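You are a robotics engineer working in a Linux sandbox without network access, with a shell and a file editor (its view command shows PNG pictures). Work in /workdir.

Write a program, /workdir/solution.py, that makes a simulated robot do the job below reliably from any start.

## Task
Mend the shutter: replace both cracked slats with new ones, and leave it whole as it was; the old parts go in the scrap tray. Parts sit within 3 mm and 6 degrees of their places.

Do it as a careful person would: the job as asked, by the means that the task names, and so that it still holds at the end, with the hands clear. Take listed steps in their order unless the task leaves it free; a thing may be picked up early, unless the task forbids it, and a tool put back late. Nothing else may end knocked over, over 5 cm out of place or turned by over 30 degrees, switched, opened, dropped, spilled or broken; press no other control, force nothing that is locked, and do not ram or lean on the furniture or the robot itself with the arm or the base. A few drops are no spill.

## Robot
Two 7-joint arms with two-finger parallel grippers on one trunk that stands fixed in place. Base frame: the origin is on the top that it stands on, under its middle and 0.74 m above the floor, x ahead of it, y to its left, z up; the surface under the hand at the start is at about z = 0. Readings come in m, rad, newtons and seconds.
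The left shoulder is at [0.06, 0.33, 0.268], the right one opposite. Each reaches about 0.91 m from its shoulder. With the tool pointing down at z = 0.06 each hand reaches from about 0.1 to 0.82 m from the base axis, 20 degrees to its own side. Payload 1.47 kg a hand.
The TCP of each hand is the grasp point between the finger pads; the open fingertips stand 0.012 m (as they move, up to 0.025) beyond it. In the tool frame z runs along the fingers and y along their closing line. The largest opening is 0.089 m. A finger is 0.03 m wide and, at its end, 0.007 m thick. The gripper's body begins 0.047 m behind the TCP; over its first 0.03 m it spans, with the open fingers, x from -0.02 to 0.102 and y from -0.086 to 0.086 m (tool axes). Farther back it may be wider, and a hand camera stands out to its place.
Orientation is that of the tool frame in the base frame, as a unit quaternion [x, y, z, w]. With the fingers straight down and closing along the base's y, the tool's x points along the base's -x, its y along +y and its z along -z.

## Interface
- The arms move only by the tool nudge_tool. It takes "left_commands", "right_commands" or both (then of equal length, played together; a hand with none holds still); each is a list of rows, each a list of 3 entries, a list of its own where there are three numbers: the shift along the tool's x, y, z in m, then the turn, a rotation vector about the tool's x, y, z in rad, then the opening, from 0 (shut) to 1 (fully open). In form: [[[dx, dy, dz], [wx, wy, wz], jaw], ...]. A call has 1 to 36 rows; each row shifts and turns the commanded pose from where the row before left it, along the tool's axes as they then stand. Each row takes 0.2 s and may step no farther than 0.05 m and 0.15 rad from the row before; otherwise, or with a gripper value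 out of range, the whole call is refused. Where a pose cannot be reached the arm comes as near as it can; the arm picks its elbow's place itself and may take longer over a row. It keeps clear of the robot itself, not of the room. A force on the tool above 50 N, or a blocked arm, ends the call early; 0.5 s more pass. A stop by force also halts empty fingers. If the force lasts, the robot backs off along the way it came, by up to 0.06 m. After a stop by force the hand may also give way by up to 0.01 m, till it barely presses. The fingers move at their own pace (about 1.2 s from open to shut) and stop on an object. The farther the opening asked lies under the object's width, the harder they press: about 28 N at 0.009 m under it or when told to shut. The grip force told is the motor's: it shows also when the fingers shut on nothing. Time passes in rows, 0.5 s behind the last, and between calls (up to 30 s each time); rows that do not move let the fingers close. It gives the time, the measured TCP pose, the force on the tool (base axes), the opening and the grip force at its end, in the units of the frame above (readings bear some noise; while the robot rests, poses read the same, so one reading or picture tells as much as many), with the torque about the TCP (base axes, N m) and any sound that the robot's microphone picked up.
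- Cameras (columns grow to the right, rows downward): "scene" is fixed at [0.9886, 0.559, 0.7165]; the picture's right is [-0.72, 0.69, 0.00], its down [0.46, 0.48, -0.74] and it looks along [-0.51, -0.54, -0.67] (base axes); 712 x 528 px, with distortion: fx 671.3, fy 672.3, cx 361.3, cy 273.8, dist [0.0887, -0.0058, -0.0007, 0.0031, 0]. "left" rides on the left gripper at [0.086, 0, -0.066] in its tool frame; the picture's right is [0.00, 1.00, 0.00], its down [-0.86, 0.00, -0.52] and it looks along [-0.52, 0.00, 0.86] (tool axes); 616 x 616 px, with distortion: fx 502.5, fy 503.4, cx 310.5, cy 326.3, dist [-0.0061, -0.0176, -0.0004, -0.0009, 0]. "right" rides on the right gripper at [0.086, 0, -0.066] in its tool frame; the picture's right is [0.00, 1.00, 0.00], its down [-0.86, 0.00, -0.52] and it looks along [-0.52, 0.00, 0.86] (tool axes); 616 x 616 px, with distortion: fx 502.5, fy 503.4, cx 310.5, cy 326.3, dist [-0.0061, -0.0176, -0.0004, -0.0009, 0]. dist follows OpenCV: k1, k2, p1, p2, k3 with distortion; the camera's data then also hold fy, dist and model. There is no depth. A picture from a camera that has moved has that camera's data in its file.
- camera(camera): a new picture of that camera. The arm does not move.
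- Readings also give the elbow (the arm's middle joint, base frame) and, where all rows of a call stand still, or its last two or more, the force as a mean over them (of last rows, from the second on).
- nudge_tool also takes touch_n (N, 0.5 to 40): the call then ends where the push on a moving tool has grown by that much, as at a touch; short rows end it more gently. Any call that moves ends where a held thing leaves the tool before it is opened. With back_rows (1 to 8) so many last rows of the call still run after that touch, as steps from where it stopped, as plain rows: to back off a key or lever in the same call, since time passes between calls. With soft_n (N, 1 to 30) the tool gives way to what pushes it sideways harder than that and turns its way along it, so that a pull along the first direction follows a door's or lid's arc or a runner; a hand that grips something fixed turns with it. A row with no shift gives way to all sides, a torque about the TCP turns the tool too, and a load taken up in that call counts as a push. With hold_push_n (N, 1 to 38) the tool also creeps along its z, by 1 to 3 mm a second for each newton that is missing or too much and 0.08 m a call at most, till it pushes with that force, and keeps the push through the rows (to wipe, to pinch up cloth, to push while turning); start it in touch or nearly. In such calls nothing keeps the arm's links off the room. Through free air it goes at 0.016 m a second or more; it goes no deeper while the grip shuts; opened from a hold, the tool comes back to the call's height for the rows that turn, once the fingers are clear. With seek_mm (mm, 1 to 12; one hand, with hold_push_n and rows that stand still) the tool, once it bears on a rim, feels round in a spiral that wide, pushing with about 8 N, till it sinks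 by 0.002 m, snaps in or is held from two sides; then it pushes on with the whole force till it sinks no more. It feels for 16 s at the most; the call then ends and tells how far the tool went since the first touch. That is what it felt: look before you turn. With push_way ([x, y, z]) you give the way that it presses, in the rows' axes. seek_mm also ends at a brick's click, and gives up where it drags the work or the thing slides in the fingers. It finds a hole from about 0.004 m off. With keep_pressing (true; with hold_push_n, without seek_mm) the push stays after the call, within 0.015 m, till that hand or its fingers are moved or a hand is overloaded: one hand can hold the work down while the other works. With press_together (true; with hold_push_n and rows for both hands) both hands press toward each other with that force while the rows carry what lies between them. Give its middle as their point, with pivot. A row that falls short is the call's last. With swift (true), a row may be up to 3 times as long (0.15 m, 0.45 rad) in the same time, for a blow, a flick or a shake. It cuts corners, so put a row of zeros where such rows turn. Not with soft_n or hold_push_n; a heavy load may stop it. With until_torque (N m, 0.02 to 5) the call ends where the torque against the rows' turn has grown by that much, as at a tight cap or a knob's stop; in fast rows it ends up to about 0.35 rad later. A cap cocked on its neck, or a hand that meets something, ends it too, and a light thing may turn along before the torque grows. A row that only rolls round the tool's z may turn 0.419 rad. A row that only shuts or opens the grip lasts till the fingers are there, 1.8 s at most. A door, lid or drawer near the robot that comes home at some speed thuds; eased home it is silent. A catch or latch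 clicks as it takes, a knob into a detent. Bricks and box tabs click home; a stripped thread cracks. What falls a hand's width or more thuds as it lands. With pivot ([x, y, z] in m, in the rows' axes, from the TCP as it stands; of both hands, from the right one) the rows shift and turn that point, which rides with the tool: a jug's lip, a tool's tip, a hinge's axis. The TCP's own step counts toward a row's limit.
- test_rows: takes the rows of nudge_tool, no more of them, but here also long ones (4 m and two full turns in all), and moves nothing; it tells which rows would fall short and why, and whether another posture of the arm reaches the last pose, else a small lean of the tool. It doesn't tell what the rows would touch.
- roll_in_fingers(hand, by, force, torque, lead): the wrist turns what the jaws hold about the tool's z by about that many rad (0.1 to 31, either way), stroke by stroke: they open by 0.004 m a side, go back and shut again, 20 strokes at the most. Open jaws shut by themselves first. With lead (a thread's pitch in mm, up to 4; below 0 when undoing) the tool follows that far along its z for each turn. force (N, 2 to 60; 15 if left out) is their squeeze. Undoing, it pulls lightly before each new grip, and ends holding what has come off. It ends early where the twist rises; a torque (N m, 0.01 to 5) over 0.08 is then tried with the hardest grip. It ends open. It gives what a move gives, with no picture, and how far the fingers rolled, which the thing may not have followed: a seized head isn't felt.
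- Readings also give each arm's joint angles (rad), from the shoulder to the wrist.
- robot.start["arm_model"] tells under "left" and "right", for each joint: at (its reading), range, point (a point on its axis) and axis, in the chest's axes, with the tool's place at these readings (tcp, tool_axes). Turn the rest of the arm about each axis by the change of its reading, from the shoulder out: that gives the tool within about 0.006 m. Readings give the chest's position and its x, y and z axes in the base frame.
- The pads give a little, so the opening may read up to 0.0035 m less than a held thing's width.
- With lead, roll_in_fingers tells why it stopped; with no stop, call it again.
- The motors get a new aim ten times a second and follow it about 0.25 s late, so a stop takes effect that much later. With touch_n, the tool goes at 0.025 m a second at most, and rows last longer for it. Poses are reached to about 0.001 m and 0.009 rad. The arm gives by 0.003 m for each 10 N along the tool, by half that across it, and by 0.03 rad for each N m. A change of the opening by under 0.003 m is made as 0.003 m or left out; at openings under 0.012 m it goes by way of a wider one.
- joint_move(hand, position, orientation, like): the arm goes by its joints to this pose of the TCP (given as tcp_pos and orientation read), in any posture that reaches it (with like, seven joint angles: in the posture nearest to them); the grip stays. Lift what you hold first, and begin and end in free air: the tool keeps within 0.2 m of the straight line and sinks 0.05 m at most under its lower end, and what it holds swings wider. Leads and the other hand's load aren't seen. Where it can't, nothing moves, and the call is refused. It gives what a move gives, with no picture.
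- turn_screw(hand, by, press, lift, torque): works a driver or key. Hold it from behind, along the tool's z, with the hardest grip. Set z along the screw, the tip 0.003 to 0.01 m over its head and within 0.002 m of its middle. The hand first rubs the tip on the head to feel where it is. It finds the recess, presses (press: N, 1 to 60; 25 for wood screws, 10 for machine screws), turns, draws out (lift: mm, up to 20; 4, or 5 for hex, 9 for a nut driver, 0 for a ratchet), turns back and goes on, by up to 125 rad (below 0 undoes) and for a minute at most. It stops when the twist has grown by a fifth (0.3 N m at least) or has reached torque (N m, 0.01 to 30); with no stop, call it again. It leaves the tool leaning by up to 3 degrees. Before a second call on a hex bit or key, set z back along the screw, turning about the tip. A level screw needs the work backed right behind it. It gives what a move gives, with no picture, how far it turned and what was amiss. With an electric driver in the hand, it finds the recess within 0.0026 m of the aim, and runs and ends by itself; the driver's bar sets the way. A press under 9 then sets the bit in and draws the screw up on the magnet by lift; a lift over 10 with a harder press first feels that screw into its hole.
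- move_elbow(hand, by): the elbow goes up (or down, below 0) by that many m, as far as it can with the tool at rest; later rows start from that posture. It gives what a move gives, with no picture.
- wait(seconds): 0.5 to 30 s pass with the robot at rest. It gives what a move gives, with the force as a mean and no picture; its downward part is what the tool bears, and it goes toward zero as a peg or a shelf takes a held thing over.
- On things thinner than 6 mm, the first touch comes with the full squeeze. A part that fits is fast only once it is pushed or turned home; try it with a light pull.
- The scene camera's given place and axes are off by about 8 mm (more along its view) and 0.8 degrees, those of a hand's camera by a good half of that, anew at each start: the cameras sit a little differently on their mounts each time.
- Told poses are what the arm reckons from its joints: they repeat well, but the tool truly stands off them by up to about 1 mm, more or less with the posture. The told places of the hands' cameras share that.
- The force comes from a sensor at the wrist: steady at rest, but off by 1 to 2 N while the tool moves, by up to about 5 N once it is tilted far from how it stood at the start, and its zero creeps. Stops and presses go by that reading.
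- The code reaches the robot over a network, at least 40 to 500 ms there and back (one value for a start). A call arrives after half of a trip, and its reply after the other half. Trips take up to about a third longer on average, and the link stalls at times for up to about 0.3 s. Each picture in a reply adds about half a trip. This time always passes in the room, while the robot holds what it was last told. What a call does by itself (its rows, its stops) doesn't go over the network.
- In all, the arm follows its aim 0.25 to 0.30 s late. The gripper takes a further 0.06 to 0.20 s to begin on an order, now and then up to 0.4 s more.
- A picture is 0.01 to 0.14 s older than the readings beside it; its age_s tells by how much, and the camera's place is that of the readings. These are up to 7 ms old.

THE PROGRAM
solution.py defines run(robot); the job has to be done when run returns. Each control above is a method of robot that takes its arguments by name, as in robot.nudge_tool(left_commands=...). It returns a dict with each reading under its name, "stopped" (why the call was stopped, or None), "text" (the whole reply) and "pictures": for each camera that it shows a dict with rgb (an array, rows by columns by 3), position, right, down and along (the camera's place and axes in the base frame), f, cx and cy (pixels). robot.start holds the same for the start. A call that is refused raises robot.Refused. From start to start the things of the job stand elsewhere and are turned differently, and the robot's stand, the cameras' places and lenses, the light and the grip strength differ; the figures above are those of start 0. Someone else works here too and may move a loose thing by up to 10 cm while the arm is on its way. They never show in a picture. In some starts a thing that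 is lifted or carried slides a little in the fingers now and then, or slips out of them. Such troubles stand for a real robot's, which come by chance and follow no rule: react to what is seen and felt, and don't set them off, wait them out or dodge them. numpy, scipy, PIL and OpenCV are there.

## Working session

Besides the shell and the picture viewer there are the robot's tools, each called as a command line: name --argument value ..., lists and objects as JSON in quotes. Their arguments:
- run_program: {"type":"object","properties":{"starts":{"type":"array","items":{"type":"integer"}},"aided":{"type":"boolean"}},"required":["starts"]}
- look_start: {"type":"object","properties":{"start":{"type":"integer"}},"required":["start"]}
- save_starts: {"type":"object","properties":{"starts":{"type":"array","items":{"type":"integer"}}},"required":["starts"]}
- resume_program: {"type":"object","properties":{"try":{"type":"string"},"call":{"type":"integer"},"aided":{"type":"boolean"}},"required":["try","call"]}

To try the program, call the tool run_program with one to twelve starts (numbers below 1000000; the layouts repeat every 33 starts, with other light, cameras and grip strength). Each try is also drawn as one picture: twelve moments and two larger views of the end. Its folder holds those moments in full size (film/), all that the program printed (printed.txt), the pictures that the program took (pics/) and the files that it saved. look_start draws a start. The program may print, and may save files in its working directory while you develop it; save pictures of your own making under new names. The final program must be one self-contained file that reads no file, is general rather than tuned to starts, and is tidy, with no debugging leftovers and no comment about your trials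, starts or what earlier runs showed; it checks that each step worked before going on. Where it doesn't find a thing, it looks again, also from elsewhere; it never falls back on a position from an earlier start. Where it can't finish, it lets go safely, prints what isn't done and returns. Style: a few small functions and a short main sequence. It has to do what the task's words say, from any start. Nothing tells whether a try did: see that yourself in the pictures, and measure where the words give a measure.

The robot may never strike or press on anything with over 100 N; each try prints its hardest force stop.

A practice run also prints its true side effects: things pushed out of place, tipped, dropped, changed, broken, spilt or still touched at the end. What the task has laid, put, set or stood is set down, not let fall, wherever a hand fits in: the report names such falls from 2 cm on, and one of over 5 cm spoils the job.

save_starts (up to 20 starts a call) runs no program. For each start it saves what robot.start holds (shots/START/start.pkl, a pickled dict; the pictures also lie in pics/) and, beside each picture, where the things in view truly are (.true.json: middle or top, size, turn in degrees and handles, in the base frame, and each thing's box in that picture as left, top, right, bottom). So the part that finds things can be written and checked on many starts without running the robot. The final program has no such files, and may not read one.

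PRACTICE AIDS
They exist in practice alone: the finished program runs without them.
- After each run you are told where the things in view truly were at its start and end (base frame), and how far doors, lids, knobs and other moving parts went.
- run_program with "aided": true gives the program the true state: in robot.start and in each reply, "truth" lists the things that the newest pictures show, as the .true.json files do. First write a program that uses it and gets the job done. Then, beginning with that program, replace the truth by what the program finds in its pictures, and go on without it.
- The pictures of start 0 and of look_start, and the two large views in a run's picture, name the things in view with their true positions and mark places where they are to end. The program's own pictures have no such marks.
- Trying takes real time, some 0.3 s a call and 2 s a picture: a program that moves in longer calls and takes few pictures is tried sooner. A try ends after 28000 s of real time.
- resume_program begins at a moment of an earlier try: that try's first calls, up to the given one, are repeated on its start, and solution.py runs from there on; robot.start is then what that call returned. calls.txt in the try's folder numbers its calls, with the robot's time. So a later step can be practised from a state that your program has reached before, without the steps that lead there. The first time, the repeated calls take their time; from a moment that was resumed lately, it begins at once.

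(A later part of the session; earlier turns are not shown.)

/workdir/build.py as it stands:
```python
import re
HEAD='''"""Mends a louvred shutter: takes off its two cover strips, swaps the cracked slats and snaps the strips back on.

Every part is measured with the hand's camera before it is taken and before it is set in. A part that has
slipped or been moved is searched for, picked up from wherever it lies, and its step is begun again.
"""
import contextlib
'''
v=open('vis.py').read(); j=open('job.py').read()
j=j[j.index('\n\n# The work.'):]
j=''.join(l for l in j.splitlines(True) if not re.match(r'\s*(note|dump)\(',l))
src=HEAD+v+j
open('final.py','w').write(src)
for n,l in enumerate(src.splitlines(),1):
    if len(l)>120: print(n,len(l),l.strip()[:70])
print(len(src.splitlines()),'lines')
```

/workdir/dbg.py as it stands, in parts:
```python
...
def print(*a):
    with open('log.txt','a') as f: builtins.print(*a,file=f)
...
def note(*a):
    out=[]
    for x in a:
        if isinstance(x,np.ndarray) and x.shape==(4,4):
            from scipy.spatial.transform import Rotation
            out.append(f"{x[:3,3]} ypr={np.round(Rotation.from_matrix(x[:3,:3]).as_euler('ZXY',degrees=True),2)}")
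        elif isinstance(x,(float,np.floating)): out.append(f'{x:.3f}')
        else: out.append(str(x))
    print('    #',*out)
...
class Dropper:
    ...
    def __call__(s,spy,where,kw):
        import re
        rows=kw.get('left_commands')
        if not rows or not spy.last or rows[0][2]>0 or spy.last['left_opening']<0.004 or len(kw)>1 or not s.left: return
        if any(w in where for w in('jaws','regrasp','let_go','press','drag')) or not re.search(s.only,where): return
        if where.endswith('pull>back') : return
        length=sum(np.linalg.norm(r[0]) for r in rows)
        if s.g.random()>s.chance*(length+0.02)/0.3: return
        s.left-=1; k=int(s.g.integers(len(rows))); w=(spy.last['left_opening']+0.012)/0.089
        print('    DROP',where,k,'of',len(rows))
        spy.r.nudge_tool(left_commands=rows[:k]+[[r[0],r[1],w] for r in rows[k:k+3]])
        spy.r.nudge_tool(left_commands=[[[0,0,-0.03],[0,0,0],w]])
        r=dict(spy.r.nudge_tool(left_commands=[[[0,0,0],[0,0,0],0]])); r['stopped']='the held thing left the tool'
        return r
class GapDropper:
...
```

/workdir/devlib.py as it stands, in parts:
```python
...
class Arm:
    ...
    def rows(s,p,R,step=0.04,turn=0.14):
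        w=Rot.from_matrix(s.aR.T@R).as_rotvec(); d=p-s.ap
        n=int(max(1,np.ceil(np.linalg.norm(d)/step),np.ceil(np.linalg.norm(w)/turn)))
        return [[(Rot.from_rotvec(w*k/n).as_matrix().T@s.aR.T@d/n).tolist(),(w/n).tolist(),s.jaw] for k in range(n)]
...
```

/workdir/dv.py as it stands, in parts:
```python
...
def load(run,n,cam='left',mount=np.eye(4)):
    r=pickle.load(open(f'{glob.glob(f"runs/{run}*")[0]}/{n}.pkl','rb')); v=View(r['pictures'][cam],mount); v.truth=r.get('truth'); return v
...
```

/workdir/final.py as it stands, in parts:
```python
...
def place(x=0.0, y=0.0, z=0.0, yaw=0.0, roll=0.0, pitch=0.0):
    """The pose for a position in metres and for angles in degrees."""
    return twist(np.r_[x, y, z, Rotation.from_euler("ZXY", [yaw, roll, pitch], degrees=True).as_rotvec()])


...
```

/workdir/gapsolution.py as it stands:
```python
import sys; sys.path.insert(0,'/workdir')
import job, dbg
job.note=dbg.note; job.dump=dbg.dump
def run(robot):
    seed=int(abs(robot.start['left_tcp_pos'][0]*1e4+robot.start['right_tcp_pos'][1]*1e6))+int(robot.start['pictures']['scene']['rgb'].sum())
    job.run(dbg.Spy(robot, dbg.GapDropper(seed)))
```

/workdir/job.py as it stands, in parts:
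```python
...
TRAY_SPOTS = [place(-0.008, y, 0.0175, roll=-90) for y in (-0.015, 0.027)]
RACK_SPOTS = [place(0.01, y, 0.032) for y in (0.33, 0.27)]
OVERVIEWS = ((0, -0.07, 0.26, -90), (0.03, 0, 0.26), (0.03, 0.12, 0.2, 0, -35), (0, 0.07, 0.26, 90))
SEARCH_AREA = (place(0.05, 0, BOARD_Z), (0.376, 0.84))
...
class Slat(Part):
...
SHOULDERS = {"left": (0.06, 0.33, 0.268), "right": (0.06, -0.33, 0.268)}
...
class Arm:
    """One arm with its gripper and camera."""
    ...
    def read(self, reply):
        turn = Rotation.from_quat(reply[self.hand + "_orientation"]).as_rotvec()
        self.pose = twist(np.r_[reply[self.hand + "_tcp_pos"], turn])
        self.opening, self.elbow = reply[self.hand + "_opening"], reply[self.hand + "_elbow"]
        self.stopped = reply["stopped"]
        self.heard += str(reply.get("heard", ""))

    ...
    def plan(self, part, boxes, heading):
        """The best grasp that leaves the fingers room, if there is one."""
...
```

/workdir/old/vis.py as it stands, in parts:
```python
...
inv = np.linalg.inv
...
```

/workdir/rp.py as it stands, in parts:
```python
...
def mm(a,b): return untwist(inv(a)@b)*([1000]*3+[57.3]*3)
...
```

View /workdir/v/a.png

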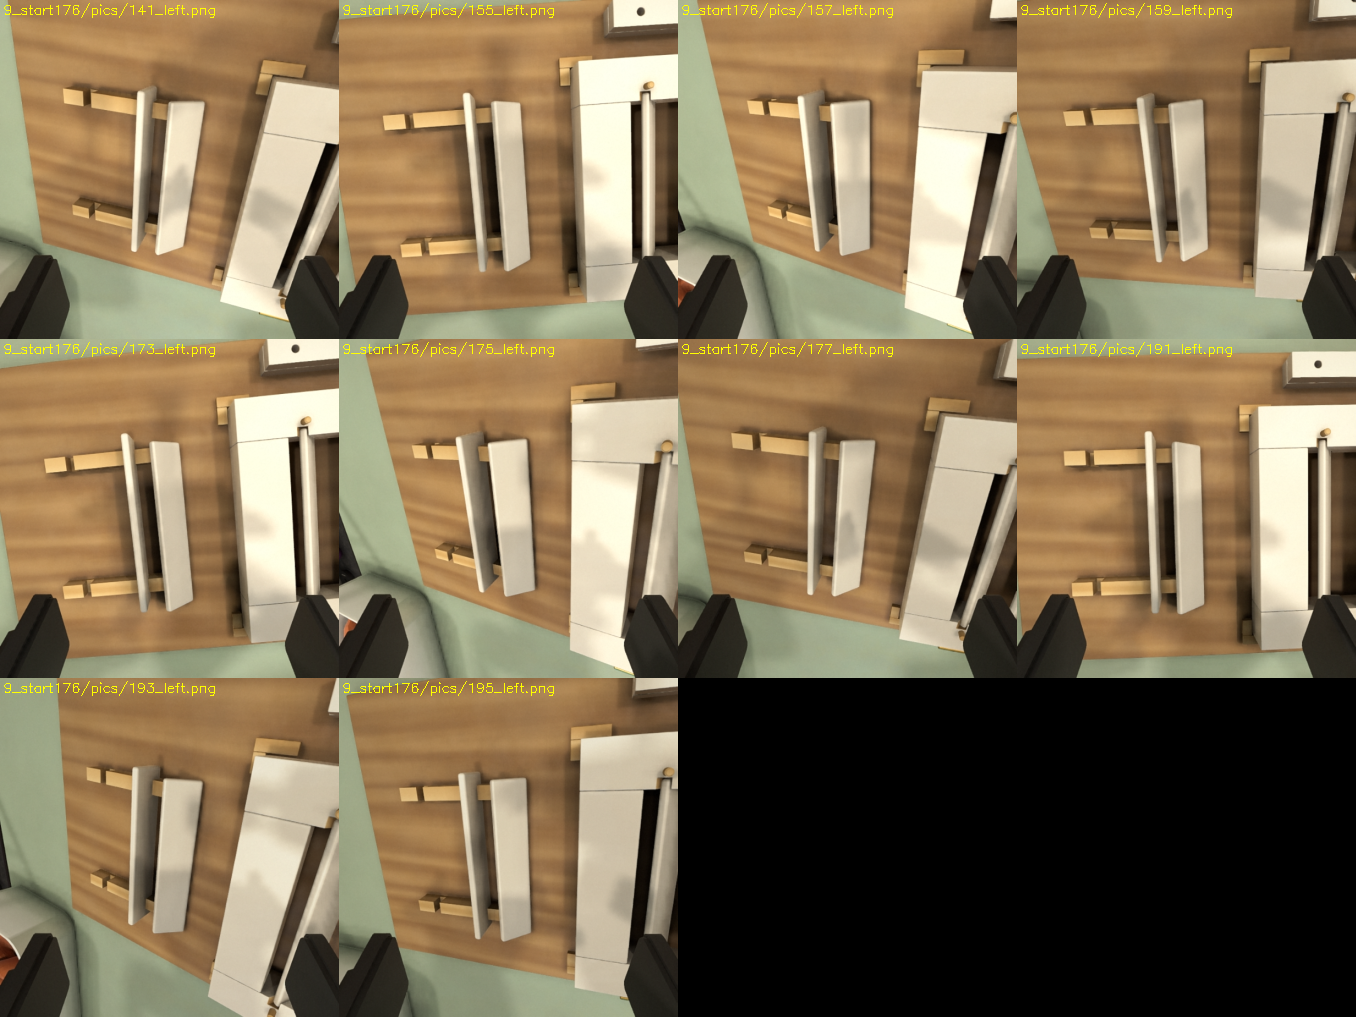

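```bash
cd /workdir && ls runs/029_start176/h*.pkl | head -3; cat > t17.py <<'E'
from rp import *
import job
job.note=lambda *a: print(*a)
for f in (sorted(glob.glob('runs/029_start176/h*.pkl'))[1],sorted(glob.glob('runs/028_start154/h*.pkl'))[-1]):
    h=pickle.load(open(f,'rb'))
    arm=Arm.__new__(Arm); arm.hand='left'; arm.shoulder=SHOULDERS['left']
    s=Slat(); s.pose=h['pose']
    shutter=h['board'][0]@inv(SEARCH_AREA[0])
    print(f,mm(shutter,s.pose))
    rel=[(inv(shutter)@p,z) for p,z in h['solid']]
    rel=[(p,z) for p,z in rel if not (z[0] in (0.168,0.27) and p[1,3]>0.18)]
    loc=inv(shutter)@s.pose
    for sh in (shutter,place(0.485,0.01,yaw=0),place(0.455,0.055,yaw=-45)):
        s.pose=sh@loc
        arm.plan(s,[(sh@p,z) for p,z in rel],sh[:3,:2].sum(1))
E
python t17.py
```

```text
runs/029_start176/h087.pkl
runs/029_start176/h111.pkl
runs/029_start176/h127.pkl
runs/029_start176/h111.pkl [  3.61 235.66  24.99 -46.37   0.04  -0.17]
plan left 2.2848959019280812 [-10.    8.9   2.   24.   -0.   -0. ] 0.0381578947368421
plan left -1.1935664176940919 [ 0.   0.   0.1  0.  -0.   0. ] 0.023
plan left 1.6614285430314382 [ 0.   8.9  2.  24.  -0.   0. ] 0.0381578947368421
runs/028_start154/h364.pkl [ 12.63 235.66  26.12 -37.94  -0.02   0.06]
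plan left 1.0232921567504063 [-10.    6.    0.9  16.    0.    0. ] 0.033105263157894735
plan left -1.6 [0.  0.  0.1 0.  0.  0. ] 0.023
plan left 0.8101792609033195 [-10.    6.    0.9  16.   -0.   -0. ] 0.033105263157894735
```

```bash
cd /workdir && python - <<'E'
s=open('job.py').read()
def rep(a,b):
    global s
    assert s.count(a)==1,(a,s.count(a))
    s=s.replace(a,b)
rep("for y in (0.33, 0.27)]","for y in (0.27, 0.33)]")
open('job.py','w').write(s)
s=open('dbg.py').read()
a=s.index("        from scipy.spatial.transform import Rotation\n        R=Rotation.from_quat(spy.last")
b=s.index("        spy.r.nudge_tool(left_commands=[[[0,0,-0.03],[0,0,0],w]])",a)
s=s[:a]+'''        w=(spy.last['left_opening']+0.012)/0.089
        k=0 if d<0.3 else 2
        slow=s.g.uniform(0.7,1.2)
        print('    DROP gap',d,k,slow)
        spy.r.nudge_tool(left_commands=[[[x*slow for x in r[0]],r[1],0 if n<k else w] for n,r in enumerate(rows[:k+3])])
'''+s[b:]
open('dbg.py','w').write(s)
E
python build.py; cp gapsolution.py solution.py
```

```text
1130 lines
```

run_program --starts '[166,167,168,169,171,173,187,192,207,209,213,219]' --aided true

```text
start 166: the program ran to its end; ended at 384 s after 233 calls; force stops 0; side effects: none; picture: runs/030_start166/film.png
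truly, at the start (base frame, m): shutter slat middle [0.485, -0.09, 0.03], turned 90.0 degrees; shutter slat middle [0.485, -0.05, 0.03], turned 90.0 degrees; shutter slat middle [0.495, 0.28, 0.032], turned -174.0 degrees; shutter slat middle [0.495, 0.34, 0.032], turned -174.0 degrees; shutter slat middle [0.485, 0.07, 0.03], turned 90.0 degrees; shutter slat middle [0.485, 0.11, 0.03], turned 90.0 degrees; cover strip middle [0.574, 0.01, 0.053], turned 90.0 degrees; cover strip middle [0.396, 0.01, 0.053], turned 90.0 degrees; cracked slat middle [0.485, -0.01, 0.03], turned 90.0 degrees; cracked slat middle [0.485, 0.03, 0.03], turned 90.0 degrees; scrap tray top [0.495, -0.3, 0.014], turned 90.0 degrees; shutter frame middle [0.483, 0.01, 0.033], turned 90.0 degrees; scrap tray middle [0.495, -0.3, 0.023], turned 90.0 degrees; shutter work board middle [0.505, 0.01, 0.014], turned 90.0 degrees; shutter leaflet middle [0.184, -0.006, 0.133], turned 90.0 degrees
truly, at the end (base frame, m): shutter slat middle [0.486, -0.091, 0.029], turned 90.0 degrees; shutter slat middle [0.486, -0.051, 0.029], turned 90.0 degrees; shutter slat middle [0.485, -0.011, 0.029], turned 90.0 degrees; shutter slat middle [0.485, 0.029, 0.029], turned 90.0 degrees; shutter slat middle [0.486, 0.069, 0.029], turned 90.0 degrees; shutter slat middle [0.486, 0.109, 0.029], turned 90.0 degrees; cover strip middle [0.575, 0.009, 0.053], turned 90.0 degrees; cover strip middle [0.397, 0.009, 0.053], turned 90.0 degrees; cracked slat middle [0.483, -0.324, 0.018], turned 89.0 degrees; cracked slat middle [0.482, -0.278, 0.018], turned 89.0 degrees; scrap tray top [0.497, -0.301, 0.014], turned 90.0 degrees; shutter frame middle [0.483, 0.009, 0.033], turned 90.0 degrees; shutter work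 board middle [0.505, 0.01, 0.014], turned 90.0 degrees; scrap tray middle [0.497, -0.301, 0.023], turned 90.0 degrees; shutter leaflet middle [0.184, -0.006, 0.133], turned 90.0 degrees
Trouble in fit_slat: the part slipped out of the fingers.
Done: both cracked slats are replaced and lie in the scrap tray, and the cover strips are back on.

start 167: the program ran to its end; ended at 493 s after 248 calls; force stops 0; side effects: none; picture: runs/030_start167/film.png
truly, at the start (base frame, m): shutter slat middle [0.485, -0.09, 0.03], turned 90.0 degrees; shutter slat middle [0.485, -0.05, 0.03], turned 90.0 degrees; shutter slat middle [0.495, 0.28, 0.032], turned -174.0 degrees; shutter slat middle [0.495, 0.34, 0.032], turned -174.0 degrees; shutter slat middle [0.485, 0.07, 0.03], turned 90.0 degrees; shutter slat middle [0.485, 0.11, 0.03], turned 90.0 degrees; cover strip middle [0.574, 0.01, 0.053], turned 90.0 degrees; cover strip middle [0.396, 0.01, 0.053], turned 90.0 degrees; cracked slat middle [0.485, -0.01, 0.03], turned 90.0 degrees; cracked slat middle [0.485, 0.03, 0.03], turned 90.0 degrees; scrap tray top [0.495, -0.3, 0.014], turned 90.0 degrees; shutter leaflet middle [0.188, 0.057, 0.133], turned 89.0 degrees; shutter frame middle [0.483, 0.01, 0.033], turned 90.0 degrees; scrap tray middle [0.495, -0.3, 0.023], turned 90.0 degrees; shutter work board middle [0.505, 0.01, 0.014], turned 90.0 degrees
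truly, at the end (base frame, m): shutter slat middle [0.486, -0.091, 0.029], turned 90.0 degrees; shutter slat middle [0.486, -0.051, 0.029], turned 90.0 degrees; shutter slat middle [0.487, -0.011, 0.029], turned 90.0 degrees; shutter slat middle [0.487, 0.029, 0.029], turned 90.0 degrees; shutter slat middle [0.486, 0.069, 0.029], turned 90.0 degrees; shutter slat middle [0.486, 0.109, 0.029], turned 90.0 degrees; cover strip middle [0.575, 0.009, 0.053], turned 90.0 degrees; cover strip middle [0.397, 0.009, 0.053], turned 90.0 degrees; cracked slat middle [0.486, -0.322, 0.018], turned 89.0 degrees; cracked slat middle [0.486, -0.278, 0.018], turned 90.0 degrees; scrap tray top [0.496, -0.301, 0.014], turned 90.0 degrees; shutter frame middle [0.484, 0.009, 0.033], turned 90.0 degrees; shutter work board middle [0.506, 0.01, 0.014], turned 90.0 degrees; scrap tray middle [0.496, -0.301, 0.023], turned 90.0 degrees; shutter leaflet middle [0.188, 0.057, 0.133], turned 89.0 degrees
Trouble in remove_strip: the part slipped out of the fingers.
Trouble in fit_slat: the part slipped out of the fingers.
Done: both cracked slats are replaced and lie in the scrap tray, and the cover strips are back on.

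start 168: the program ran to its end; ended at 444 s after 257 calls; force stops 0; side effects: none; picture: runs/030_start168/film.png
truly, at the start (base frame, m): shutter slat middle [0.485, -0.09, 0.03], turned 90.0 degrees; shutter slat middle [0.485, -0.05, 0.03], turned 90.0 degrees; shutter slat middle [0.495, 0.28, 0.032], turned -174.0 degrees; shutter slat middle [0.495, 0.34, 0.032], turned -174.0 degrees; shutter slat middle [0.485, 0.07, 0.03], turned 90.0 degrees; shutter slat middle [0.485, 0.11, 0.03], turned 90.0 degrees; cover strip middle [0.574, 0.01, 0.053], turned 90.0 degrees; cover strip middle [0.396, 0.01, 0.053], turned 90.0 degrees; cracked slat middle [0.485, -0.01, 0.03], turned 90.0 degrees; cracked slat middle [0.485, 0.03, 0.03], turned 90.0 degrees; scrap tray top [0.495, -0.3, 0.014], turned 90.0 degrees; scrap tray middle [0.495, -0.3, 0.023], turned 90.0 degrees; shutter frame middle [0.483, 0.01, 0.033], turned 90.0 degrees; shutter leaflet middle [0.211, 0.037, 0.133], turned 88.0 degrees; shutter work board middle [0.505, 0.01, 0.014], turned 90.0 degrees
truly, at the end (base frame, m): shutter slat middle [0.486, -0.09, 0.029], turned 90.0 degrees; shutter slat middle [0.486, -0.05, 0.029], turned 90.0 degrees; shutter slat middle [0.487, -0.01, 0.029], turned 90.0 degrees; shutter slat middle [0.487, 0.03, 0.029], turned 90.0 degrees; shutter slat middle [0.486, 0.07, 0.029], turned 90.0 degrees; shutter slat middle [0.486, 0.11, 0.029], turned 90.0 degrees; cover strip middle [0.575, 0.01, 0.053], turned 90.0 degrees; cover strip middle [0.397, 0.01, 0.053], turned 90.0 degrees; cracked slat middle [0.486, -0.326, 0.018], turned 90.0 degrees; cracked slat middle [0.484, -0.278, 0.018], turned 90.0 degrees; scrap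 tray top [0.497, -0.301, 0.014], turned 90.0 degrees; shutter frame middle [0.484, 0.01, 0.033], turned 90.0 degrees; shutter work board middle [0.505, 0.01, 0.014], turned 90.0 degrees; shutter leaflet middle [0.211, 0.037, 0.133], turned 88.0 degrees; scrap tray middle [0.497, -0.301, 0.023], turned 90.0 degrees
Trouble in fit_slat: the part slipped out of the fingers.
Trouble in fit_strip: the part is not where it was seen.
Trouble in fit_strip: the fingers have no room round the part.
Done: both cracked slats are replaced and lie in the scrap tray, and the cover strips are back on.

start 169: the program ran to its end; ended at 386 s after 235 calls; force stops 0; side effects: none; picture: runs/030_start169/film.png
truly, at the start (base frame, m): shutter slat middle [0.485, -0.09, 0.03], turned 90.0 degrees; shutter slat middle [0.485, -0.05, 0.03], turned 90.0 degrees; shutter slat middle [0.495, 0.28, 0.032], turned -174.0 degrees; shutter slat middle [0.495, 0.34, 0.032], turned -174.0 degrees; shutter slat middle [0.485, 0.07, 0.03], turned 90.0 degrees; shutter slat middle [0.485, 0.11, 0.03], turned 90.0 degrees; cover strip middle [0.574, 0.01, 0.053], turned 90.0 degrees; cover strip middle [0.396, 0.01, 0.053], turned 90.0 degrees; cracked slat middle [0.485, -0.01, 0.03], turned 90.0 degrees; cracked slat middle [0.485, 0.03, 0.03], turned 90.0 degrees; scrap tray top [0.495, -0.3, 0.014], turned 90.0 degrees; shutter frame middle [0.482, 0.01, 0.033], turned 90.0 degrees; shutter work board middle [0.505, 0.01, 0.014], turned 90.0 degrees; shutter leaflet middle [0.189, 0.014, 0.133], turned 84.0 degrees; scrap tray middle [0.495, -0.3, 0.023], turned 90.0 degrees
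truly, at the end (base frame, m): shutter slat middle [0.486, -0.09, 0.029], turned 90.0 degrees; shutter slat middle [0.486, -0.05, 0.029], turned 90.0 degrees; shutter slat middle [0.487, -0.01, 0.029], turned -90.0 degrees; shutter slat middle [0.487, 0.03, 0.029], turned 90.0 degrees; shutter slat middle [0.486, 0.07, 0.029], turned 90.0 degrees; shutter slat middle [0.486, 0.11, 0.029], turned 90.0 degrees; cover strip middle [0.575, 0.01, 0.053], turned 90.0 degrees; cover strip middle [0.397, 0.01, 0.053], turned 90.0 degrees; cracked slat middle [0.483, -0.323, 0.018], turned 89.0 degrees; cracked slat middle [0.484, -0.278, 0.018], turned 89.0 degrees; scrap tray top [0.497, -0.302, 0.014], turned 90.0 degrees; shutter frame middle [0.484, 0.01, 0.033], turned 90.0 degrees; shutter work board middle [0.505, 0.01, 0.014], turned 90.0 degrees; scrap tray middle [0.497, -0.302, 0.023], turned 90.0 degrees; shutter leaflet middle [0.189, 0.014, 0.133], turned 84.0 degrees
Trouble in fit_slat: the part slipped out of the fingers.
Done: both cracked slats are replaced and lie in the scrap tray, and the cover strips are back on.

start 171: the program ran to its end; ended at 405 s after 237 calls; force stops 0; side effects: none; picture: runs/030_start171/film.png
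truly, at the start (base frame, m): shutter slat middle [0.485, -0.04, 0.03], turned 90.0 degrees; shutter slat middle [0.485, 0.0, 0.03], turned 90.0 degrees; shutter slat middle [0.495, 0.33, 0.032], turned -174.0 degrees; shutter slat middle [0.495, 0.39, 0.032], turned -174.0 degrees; shutter slat middle [0.485, 0.12, 0.03], turned 90.0 degrees; shutter slat middle [0.485, 0.16, 0.03], turned 90.0 degrees; cover strip middle [0.574, 0.06, 0.053], turned 90.0 degrees; cover strip middle [0.396, 0.06, 0.053], turned 90.0 degrees; cracked slat middle [0.485, 0.04, 0.03], turned 90.0 degrees; cracked slat middle [0.485, 0.08, 0.03], turned 90.0 degrees; scrap tray top [0.495, -0.25, 0.014], turned 90.0 degrees; scrap tray middle [0.495, -0.25, 0.023], turned 90.0 degrees; shutter leaflet middle [0.229, -0.023, 0.133], turned 90.0 degrees; shutter frame middle [0.483, 0.06, 0.033], turned 90.0 degrees; shutter work board middle [0.505, 0.06, 0.014], turned 90.0 degrees
truly, at the end (base frame, m): shutter slat middle [0.486, -0.04, 0.029], turned 90.0 degrees; shutter slat middle [0.486, 0.0, 0.029], turned 90.0 degrees; shutter slat middle [0.486, 0.04, 0.029], turned 90.0 degrees; shutter slat middle [0.485, 0.08, 0.029], turned 90.0 degrees; shutter slat middle [0.486, 0.12, 0.029], turned 90.0 degrees; shutter slat middle [0.486, 0.16, 0.029], turned 90.0 degrees; cover strip middle [0.575, 0.06, 0.053], turned 90.0 degrees; cover strip middle [0.397, 0.06, 0.053], turned 90.0 degrees; cracked slat middle [0.486, -0.272, 0.018], turned 89.0 degrees; cracked slat middle [0.485, -0.228, 0.018], turned 89.0 degrees; scrap tray top [0.496, -0.251, 0.014], turned 90.0 degrees; shutter frame middle [0.484, 0.06, 0.033], turned 90.0 degrees; shutter work board middle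 [0.506, 0.06, 0.014], turned 90.0 degrees; shutter leaflet middle [0.229, -0.023, 0.133], turned 90.0 degrees; scrap tray middle [0.496, -0.251, 0.023], turned 90.0 degrees
Trouble in fit_slat: the part slipped out of the fingers.
Done: both cracked slats are replaced and lie in the scrap tray, and the cover strips are back on.

start 173: the program ran to its end; ended at 484 s after 268 calls; force stops 0; side effects: none; picture: runs/030_start173/film.png
truly, at the start (base frame, m): shutter slat middle [0.485, -0.04, 0.03], turned 90.0 degrees; shutter slat middle [0.485, 0.0, 0.03], turned 90.0 degrees; shutter slat middle [0.495, 0.33, 0.032], turned -174.0 degrees; shutter slat middle [0.495, 0.39, 0.032], turned -174.0 degrees; shutter slat middle [0.485, 0.12, 0.03], turned 90.0 degrees; shutter slat middle [0.485, 0.16, 0.03], turned 90.0 degrees; cover strip middle [0.574, 0.06, 0.053], turned 90.0 degrees; cover strip middle [0.396, 0.06, 0.053], turned 90.0 degrees; cracked slat middle [0.485, 0.04, 0.03], turned 90.0 degrees; cracked slat middle [0.485, 0.08, 0.03], turned 90.0 degrees; scrap tray top [0.495, -0.25, 0.014], turned 90.0 degrees; scrap tray middle [0.495, -0.25, 0.023], turned 90.0 degrees; shutter leaflet middle [0.22, -0.042, 0.133], turned 89.0 degrees; shutter frame middle [0.483, 0.06, 0.033], turned 90.0 degrees; shutter work board middle [0.505, 0.06, 0.014], turned 90.0 degrees
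truly, at the end (base frame, m): shutter slat middle [0.486, -0.041, 0.029], turned 90.0 degrees; shutter slat middle [0.486, -0.001, 0.029], turned 90.0 degrees; shutter slat middle [0.486, 0.039, 0.029], turned 90.0 degrees; shutter slat middle [0.486, 0.079, 0.029], turned 90.0 degrees; shutter slat middle [0.486, 0.119, 0.029], turned 90.0 degrees; shutter slat middle [0.486, 0.159, 0.029], turned 90.0 degrees; cover strip middle [0.575, 0.059, 0.053], turned 90.0 degrees; cover strip middle [0.397, 0.059, 0.053], turned 90.0 degrees; cracked slat middle [0.485, -0.272, 0.018], turned 89.0 degrees; cracked slat middle [0.487, -0.226, 0.018], turned 89.0 degrees; scrap tray top [0.496, -0.252, 0.014], turned 90.0 degrees; shutter frame middle [0.484, 0.059, 0.033], turned 90.0 degrees; shutter work board middle [0.505, 0.06, 0.014], turned 90.0 degrees; shutter leaflet middle [0.22, -0.042, 0.133], turned 89.0 degrees; scrap tray middle [0.496, -0.252, 0.023], turned 90.0 degrees
Trouble in fit_slat: the part slipped out of the fingers.
Done: both cracked slats are replaced and lie in the scrap tray, and the cover strips are back on.

start 187: the program ran to its end; ended at 391 s after 246 calls; force stops 0; side effects: none; picture: runs/030_start187/film.png
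truly, at the start (base frame, m): shutter slat middle [0.385, -0.018, 0.03], turned 45.0 degrees; shutter slat middle [0.414, 0.011, 0.03], turned 45.0 degrees; shutter slat middle [0.654, 0.237, 0.032], turned 141.0 degrees; shutter slat middle [0.697, 0.279, 0.032], turned 141.0 degrees; shutter slat middle [0.499, 0.096, 0.03], turned 45.0 degrees; shutter slat middle [0.527, 0.124, 0.03], turned 45.0 degrees; cover strip middle [0.519, -0.01, 0.053], turned 45.0 degrees; cover strip middle [0.393, 0.116, 0.053], turned 45.0 degrees; cracked slat middle [0.442, 0.039, 0.03], turned 45.0 degrees; cracked slat middle [0.47, 0.067, 0.03], turned 45.0 degrees; scrap tray top [0.244, -0.173, 0.014], turned 45.0 degrees; shutter leaflet middle [0.232, 0.25, 0.133], turned 50.0 degrees; shutter frame middle [0.454, 0.055, 0.033], turned 45.0 degrees; shutter work board middle [0.47, 0.039, 0.014], turned 45.0 degrees; scrap tray middle [0.244, -0.173, 0.023], turned 45.0 degrees
truly, at the end (base frame, m): shutter slat middle [0.386, -0.018, 0.029], turned 45.0 degrees; shutter slat middle [0.415, 0.01, 0.029], turned 45.0 degrees; shutter slat middle [0.443, 0.039, 0.029], turned 45.0 degrees; shutter slat middle [0.471, 0.068, 0.029], turned 45.0 degrees; shutter slat middle [0.499, 0.095, 0.029], turned 45.0 degrees; shutter slat middle [0.528, 0.124, 0.029], turned 45.0 degrees; cover strip middle [0.52, -0.01, 0.053], turned 45.0 degrees; cover strip middle [0.394, 0.116, 0.053], turned 45.0 degrees; cracked slat middle [0.225, -0.182, 0.018], turned 45.0 degrees; cracked slat middle [0.254, -0.149, 0.018], turned 45.0 degrees; scrap tray top [0.246, -0.176, 0.014], turned 45.0 degrees; shutter frame middle [0.455, 0.055, 0.033], turned 45.0 degrees; shutter work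 board middle [0.471, 0.039, 0.014], turned 45.0 degrees; shutter leaflet middle [0.232, 0.25, 0.133], turned 50.0 degrees; scrap tray middle [0.246, -0.176, 0.023], turned 45.0 degrees
Trouble in fit_slat: the part slipped out of the fingers.
Trouble in fit_slat: the fingers missed the part.
Done: both cracked slats are replaced and lie in the scrap tray, and the cover strips are back on.

start 192: the program ran to its end; ended at 598 s after 284 calls; force stops 0; side effects: none; picture: runs/030_start192/film.png
truly, at the start (base frame, m): shutter slat middle [0.385, -0.018, 0.03], turned 45.0 degrees; shutter slat middle [0.414, 0.011, 0.03], turned 45.0 degrees; shutter slat middle [0.654, 0.237, 0.032], turned 141.0 degrees; shutter slat middle [0.697, 0.279, 0.032], turned 141.0 degrees; shutter slat middle [0.499, 0.096, 0.03], turned 45.0 degrees; shutter slat middle [0.527, 0.124, 0.03], turned 45.0 degrees; cover strip middle [0.519, -0.01, 0.053], turned 45.0 degrees; cover strip middle [0.393, 0.116, 0.053], turned 45.0 degrees; cracked slat middle [0.442, 0.039, 0.03], turned 45.0 degrees; cracked slat middle [0.47, 0.067, 0.03], turned 45.0 degrees; scrap tray top [0.244, -0.173, 0.014], turned 45.0 degrees; shutter leaflet middle [0.292, 0.313, 0.133], turned 41.0 degrees; shutter frame middle [0.454, 0.055, 0.033], turned 45.0 degrees; shutter work board middle [0.47, 0.039, 0.014], turned 45.0 degrees
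truly, at the end (base frame, m): shutter slat middle [0.386, -0.019, 0.029], turned 45.0 degrees; shutter slat middle [0.414, 0.01, 0.029], turned 45.0 degrees; shutter slat middle [0.443, 0.037, 0.029], turned 45.0 degrees; shutter slat middle [0.471, 0.066, 0.029], turned 45.0 degrees; shutter slat middle [0.499, 0.094, 0.029], turned 45.0 degrees; shutter slat middle [0.528, 0.123, 0.029], turned 45.0 degrees; cover strip middle [0.52, -0.011, 0.053], turned 45.0 degrees; cover strip middle [0.394, 0.115, 0.053], turned 45.0 degrees; cracked slat middle [0.221, -0.184, 0.018], turned 44.0 degrees; cracked slat middle [0.254, -0.15, 0.018], turned 44.0 degrees; scrap tray top [0.245, -0.175, 0.014], turned 45.0 degrees; shutter frame middle [0.455, 0.054, 0.033], turned 45.0 degrees; shutter work board middle [0.471, 0.039, 0.014], turned 45.0 degrees; scrap tray middle [0.245, -0.175, 0.023], turned 45.0 degrees; shutter leaflet middle [0.301, 0.307, 0.133], turned 43.0 degrees
Trouble in fit_slat: the part slipped out of the fingers.
Trouble in fit_slat: the part is not where it was seen.
Trouble in fit_slat: the slat does not enter its grooves.
Trouble in fit_slat: the slat does not enter its grooves.
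Trouble in fit_slat: the slat does not enter its grooves.
Done: both cracked slats are replaced and lie in the scrap tray, and the cover strips are back on.

start 207: the program ran to its end; ended at 426 s after 216 calls; force stops 0; side effects: none; picture: runs/030_start207/film.png
truly, at the start (base frame, m): shutter slat middle [0.385, -0.018, 0.03], turned 45.0 degrees; shutter slat middle [0.414, 0.011, 0.03], turned 45.0 degrees; shutter slat middle [0.654, 0.237, 0.032], turned 141.0 degrees; shutter slat middle [0.696, 0.279, 0.032], turned 141.0 degrees; shutter slat middle [0.499, 0.096, 0.03], turned 45.0 degrees; shutter slat middle [0.527, 0.124, 0.03], turned 45.0 degrees; cover strip middle [0.519, -0.01, 0.053], turned 45.0 degrees; cover strip middle [0.393, 0.116, 0.053], turned 45.0 degrees; cracked slat middle [0.442, 0.039, 0.03], turned 45.0 degrees; cracked slat middle [0.47, 0.067, 0.03], turned 45.0 degrees; scrap tray top [0.244, -0.173, 0.014], turned 45.0 degrees; shutter leaflet middle [0.299, 0.32, 0.133], turned 51.0 degrees; shutter frame middle [0.454, 0.055, 0.033], turned 45.0 degrees; shutter work board middle [0.47, 0.039, 0.014], turned 45.0 degrees
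truly, at the end (base frame, m): shutter slat middle [0.386, -0.018, 0.029], turned 45.0 degrees; shutter slat middle [0.414, 0.01, 0.029], turned 45.0 degrees; shutter slat middle [0.442, 0.038, 0.029], turned -135.0 degrees; shutter slat middle [0.47, 0.067, 0.029], turned 45.0 degrees; shutter slat middle [0.499, 0.095, 0.029], turned 45.0 degrees; shutter slat middle [0.527, 0.124, 0.029], turned 45.0 degrees; cover strip middle [0.52, -0.01, 0.053], turned 45.0 degrees; cover strip middle [0.394, 0.116, 0.053], turned 45.0 degrees; cracked slat middle [0.218, -0.183, 0.018], turned 45.0 degrees; cracked slat middle [0.253, -0.151, 0.018], turned 44.0 degrees; scrap tray top [0.245, -0.174, 0.014], turned 45.0 degrees; shutter frame middle [0.455, 0.055, 0.033], turned 45.0 degrees; shutter work board middle [0.471, 0.039, 0.014], turned 45.0 degrees; scrap tray middle [0.245, -0.174, 0.023], turned 45.0 degrees; shutter leaflet middle [0.299, 0.32, 0.133], turned 51.0 degrees
Trouble in fit_slat: the part slipped out of the fingers.
Done: both cracked slats are replaced and lie in the scrap tray, and the cover strips are back on.

start 209: the program ran to its end; ended at 458 s after 237 calls; force stops 0; side effects: none; picture: runs/030_start209/film.png
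truly, at the start (base frame, m): shutter slat middle [0.385, -0.088, 0.03], turned 45.0 degrees; shutter slat middle [0.414, -0.06, 0.03], turned 45.0 degrees; shutter slat middle [0.654, 0.166, 0.032], turned 141.0 degrees; shutter slat middle [0.697, 0.209, 0.032], turned 141.0 degrees; shutter slat middle [0.499, 0.025, 0.03], turned 45.0 degrees; shutter slat middle [0.527, 0.053, 0.03], turned 45.0 degrees; cover strip middle [0.519, -0.081, 0.053], turned 45.0 degrees; cover strip middle [0.393, 0.045, 0.053], turned 45.0 degrees; cracked slat middle [0.442, -0.032, 0.03], turned 45.0 degrees; cracked slat middle [0.47, -0.003, 0.03], turned 45.0 degrees; scrap tray top [0.244, -0.244, 0.014], turned 45.0 degrees; scrap tray middle [0.244, -0.244, 0.023], turned 45.0 degrees; shutter frame middle [0.454, -0.016, 0.033], turned 45.0 degrees; shutter work board middle [0.47, -0.032, 0.014], turned 45.0 degrees
truly, at the end (base frame, m): shutter slat middle [0.386, -0.089, 0.029], turned 45.0 degrees; shutter slat middle [0.414, -0.061, 0.029], turned 45.0 degrees; shutter slat middle [0.443, -0.033, 0.029], turned 45.0 degrees; shutter slat middle [0.471, -0.004, 0.029], turned 45.0 degrees; shutter slat middle [0.499, 0.024, 0.029], turned 45.0 degrees; shutter slat middle [0.528, 0.052, 0.029], turned 45.0 degrees; cover strip middle [0.52, -0.081, 0.053], turned 45.0 degrees; cover strip middle [0.394, 0.045, 0.053], turned 45.0 degrees; cracked slat middle [0.222, -0.252, 0.018], turned 44.0 degrees; cracked slat middle [0.254, -0.221, 0.018], turned 45.0 degrees; scrap tray top [0.244, -0.245, 0.014], turned 45.0 degrees; shutter frame middle [0.455, -0.017, 0.033], turned 45.0 degrees; shutter work board middle [0.471, -0.032, 0.014], turned 45.0 degrees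; scrap tray middle [0.244, -0.245, 0.023], turned 45.0 degrees
Trouble in fit_slat: the part slipped out of the fingers.
Trouble in fit_slat: the fingers missed the part.
Done: both cracked slats are replaced and lie in the scrap tray, and the cover strips are back on.

start 213: the program ran to its end; ended at 529 s after 279 calls; force stops 0; side effects: none; picture: runs/030_start213/film.png
truly, at the start (base frame, m): shutter slat middle [0.315, -0.018, 0.03], turned 45.0 degrees; shutter slat middle [0.343, 0.011, 0.03], turned 45.0 degrees; shutter slat middle [0.583, 0.237, 0.032], turned 141.0 degrees; shutter slat middle [0.626, 0.279, 0.032], turned 141.0 degrees; shutter slat middle [0.428, 0.096, 0.03], turned 45.0 degrees; shutter slat middle [0.456, 0.124, 0.03], turned 45.0 degrees; cover strip middle [0.448, -0.01, 0.053], turned 45.0 degrees; cover strip middle [0.322, 0.116, 0.053], turned 45.0 degrees; cracked slat middle [0.371, 0.039, 0.03], turned 45.0 degrees; cracked slat middle [0.4, 0.067, 0.03], turned 45.0 degrees; scrap tray top [0.173, -0.173, 0.014], turned 45.0 degrees; shutter leaflet middle [0.256, 0.296, 0.133], turned 45.0 degrees; shutter frame middle [0.384, 0.055, 0.033], turned 45.0 degrees; shutter work board middle [0.4, 0.039, 0.014], turned 45.0 degrees
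truly, at the end (base frame, m): shutter slat middle [0.315, -0.019, 0.029], turned 45.0 degrees; shutter slat middle [0.343, 0.01, 0.029], turned 45.0 degrees; shutter slat middle [0.372, 0.037, 0.029], turned 45.0 degrees; shutter slat middle [0.4, 0.066, 0.029], turned -135.0 degrees; shutter slat middle [0.428, 0.094, 0.029], turned 45.0 degrees; shutter slat middle [0.456, 0.123, 0.029], turned 45.0 degrees; cover strip middle [0.449, -0.011, 0.053], turned 45.0 degrees; cover strip middle [0.323, 0.115, 0.053], turned 45.0 degrees; cracked slat middle [0.151, -0.183, 0.018], turned 45.0 degrees; cracked slat middle [0.182, -0.152, 0.018], turned 44.0 degrees; scrap tray top [0.174, -0.175, 0.014], turned 45.0 degrees; shutter frame middle [0.384, 0.054, 0.033], turned 45.0 degrees; shutter work board middle [0.4, 0.039, 0.014], turned 45.0 degrees; shutter leaflet middle [0.271, 0.289, 0.133], turned 48.0 degrees; scrap tray middle [0.174, -0.175, 0.023], turned 45.0 degrees
Trouble in fit_slat: the part slipped out of the fingers.
Trouble in fit_slat: the part is not where it was seen.
Trouble in fit_slat: the fingers missed the part.
Done: both cracked slats are replaced and lie in the scrap tray, and the cover strips are back on.

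start 219: the program ran to its end; ended at 374 s after 228 calls; force stops 0; side effects: none; picture: runs/030_start219/film.png
truly, at the start (base frame, m): shutter slat middle [0.385, -0.088, 0.029], turned 45.0 degrees; shutter slat middle [0.414, -0.06, 0.029], turned 45.0 degrees; shutter slat middle [0.654, 0.166, 0.032], turned 141.0 degrees; shutter slat middle [0.697, 0.209, 0.032], turned 141.0 degrees; shutter slat middle [0.499, 0.025, 0.029], turned 45.0 degrees; shutter slat middle [0.527, 0.054, 0.03], turned 45.0 degrees; cover strip middle [0.519, -0.08, 0.053], turned 45.0 degrees; cover strip middle [0.393, 0.045, 0.053], turned 45.0 degrees; cracked slat middle [0.442, -0.032, 0.029], turned 45.0 degrees; cracked slat middle [0.47, -0.003, 0.029], turned 45.0 degrees; scrap tray top [0.244, -0.244, 0.014], turned 45.0 degrees; shutter frame middle [0.455, -0.016, 0.033], turned 45.0 degrees; scrap tray middle [0.244, -0.244, 0.023], turned 45.0 degrees; shutter work board middle [0.47, -0.032, 0.014], turned 45.0 degrees
truly, at the end (base frame, m): shutter slat middle [0.386, -0.089, 0.029], turned 45.0 degrees; shutter slat middle [0.415, -0.061, 0.029], turned 45.0 degrees; shutter slat middle [0.443, -0.032, 0.029], turned 45.0 degrees; shutter slat middle [0.471, -0.004, 0.029], turned 45.0 degrees; shutter slat middle [0.5, 0.024, 0.029], turned 45.0 degrees; shutter slat middle [0.527, 0.053, 0.029], turned 45.0 degrees; cover strip middle [0.52, -0.081, 0.053], turned 45.0 degrees; cover strip middle [0.394, 0.045, 0.053], turned 45.0 degrees; cracked slat middle [0.22, -0.252, 0.018], turned 44.0 degrees; cracked slat middle [0.253, -0.22, 0.018], turned 44.0 degrees; scrap tray top [0.245, -0.246, 0.014], turned 45.0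 degrees; shutter frame middle [0.455, -0.016, 0.033], turned 45.0 degrees; shutter work board middle [0.471, -0.032, 0.014], turned 45.0 degrees; scrap tray middle [0.245, -0.246, 0.023], turned 45.0 degrees
Trouble in fit_slat: the part slipped out of the fingers.
Done: both cracked slats are replaced and lie in the scrap tray, and the cover strips are back on.
```

```bash
cd /workdir; cp final.py solution.py; grep -c make_room runs/030*/log.txt | tr '\n' ' '; echo; ./ev '030_start192' 190; ./ev '030_start168' 190 | tail -14; grep -h "left the tool" runs/029*/log.txt runs/030*/log.txt | grep -v line_up | cut -c1-150
```

```text
runs/030_start166/log.txt:0 runs/030_start167/log.txt:0 runs/030_start168/log.txt:0 runs/030_start169/log.txt:0 runs/030_start171/log.txt:0 runs/030_start173/log.txt:24 runs/030_start187/log.txt:0 runs/030_start192/log.txt:0 runs/030_start207/log.txt:0 runs/030_start209/log.txt:0 runs/030_start213/log.txt:23 runs/030_start219/log.txt:0 
== 030_start192
 TRUE scrap tray [0.244,-0.173,0.023] yaw 45.0 tilt 0 [0.01,0.035]
 # plan left -1.600 [0. -0. 0.1 0. 0. 0. ] 0.023
 TRUE shutter leaflet [0.295,0.311,0.133] yaw 41.0 tilt 0 [0.0,0.265]
 DROP gap 0.273504076752066 0 1.1450445885673541
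 slip
 TRUE shutter leaflet [0.301,0.307,0.133] yaw 43.0 tilt 0 [0.0,0.265]
 TRUE shutter slat [0.628,0.207,0.023] yaw -135.0 tilt 142 
 # scan [0.6289 0.2083 0.0215] ypr=[-45.02 53.03 0.56] 0.666
 # scan [0.6272 0.2058 0.0207] ypr=[-45.87 69.56 1.1 ] 0.827
 # plan left 3.433 [0. 20. 22. 90. -0. -0.] 0.046
 # plan left 3.433 [0. 20. 22. 90. -0. -0.] 0.046
 # TROUBLE the part is not where it was seen
 # scan [0.6289 0.2075 0.0225] ypr=[-45.36 52.71 0.97] 0.849
 # scan [0.627 0.2059 0.0209] ypr=[-45.67 70.87 0.87] 0.848
 # plan left 4.868 [-0. -13.3 -7.9 -24. -0. -0. ] 0.028
 # plan left 4.868 [-0. -13.3 -7.9 -24. -0. -0. ] 0.028
in(3.2 -0.1 17.1) # TROUBLE the slat does not enter its grooves
in(-0.1 0.4 21.1) # TROUBLE the slat does not enter its grooves
in(1.7 -0.0 23.1) # TROUBLE the slat does not enter its grooves
 # plan left -1.600 [0. 0. 0.1 -0. -0. -0. ] 0.023
 # plan left -1.600 [0. 0. 1.5 -0. 0. -0. ] 0.040
Trouble in fit_slat: the slat does not enter its grooves.
Done: both cracked slats are replaced and lie in the scrap tray, and the cover strips are back on.
 # plan left 2.400 [0. 20. 22. 90. 0. -0.] 0.052
101 r t=178 fit_slat>regrasp>grip>jaws p=[0.4843,-0.0666,0.1549] f=[0.1,-1.4,0.1] o=0.0071 
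 # plan left -1.600 [0. 0. 0.1 -0. 0. 0. ] 0.023
 # plan left -1.600 [0. 0. 1.5 -0. 0. 0. ] 0.040
 # TROUBLE the part is not where it was seen
 TRUE cover strip [0.629,-0.018,0.017] yaw 91.0 tilt 0 
 # scan [0.6287 -0.0164 0.0173] ypr=[90.57 0.09 0.03] 2.574
 # plan left 12
 # drag [0.03 0.008 0. ]
 # TROUBLE the fingers have no room round the part
 # scan [0.6368 0.0105 0.0172] ypr=[90.78 -0.27 0.06] 2.394
 # plan left -1.089 [0. 0. 1.5 -0. 0. -0. ] 0.040
Trouble in fit_strip: the fingers have no room round the part.
Done: both cracked slats are replaced and lie in the scrap tray, and the cover strips are back on.
 47 l t=75 remove_strip>go p=[0.5478, 0.1593, 0.0897] f=[0.0, 0.3, -0.4] o=0.0  STOP stopped in row 8 (left hand): the held thing left the tool; the c
 49 l t=94 remove_strip>put_down>go p=[0.5335, 0.2203, 0.0934] f=[-0.4, 0.1, -0.1] o=0.0  STOP stopped in row 1 (left hand): the held thing left the t
```

```bash
cd /workdir && cp job.py old/job_g.py && cp vis.py old/vis_g.py && cp final.py old/final_g.py && cmp final.py solution.py && grep -nE "note|dump|truth|open\(|pickle|import " solution.py; python -m pyflakes solution.py 2>/dev/null; python -c "import ast;ast.parse(open('solution.py').read())"; md5sum solution.py
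```

```text
6:import contextlib
7:import itertools
9:import cv2
10:import numpy as np
11:from numpy.linalg import inv, norm
12:from scipy.ndimage import gaussian_filter1d, map_coordinates
13:from scipy.optimize import least_squares
14:from scipy.spatial.transform import Rotation
2b56f8d72de87fe5ae0d20ddb1b19049  solution.py
```

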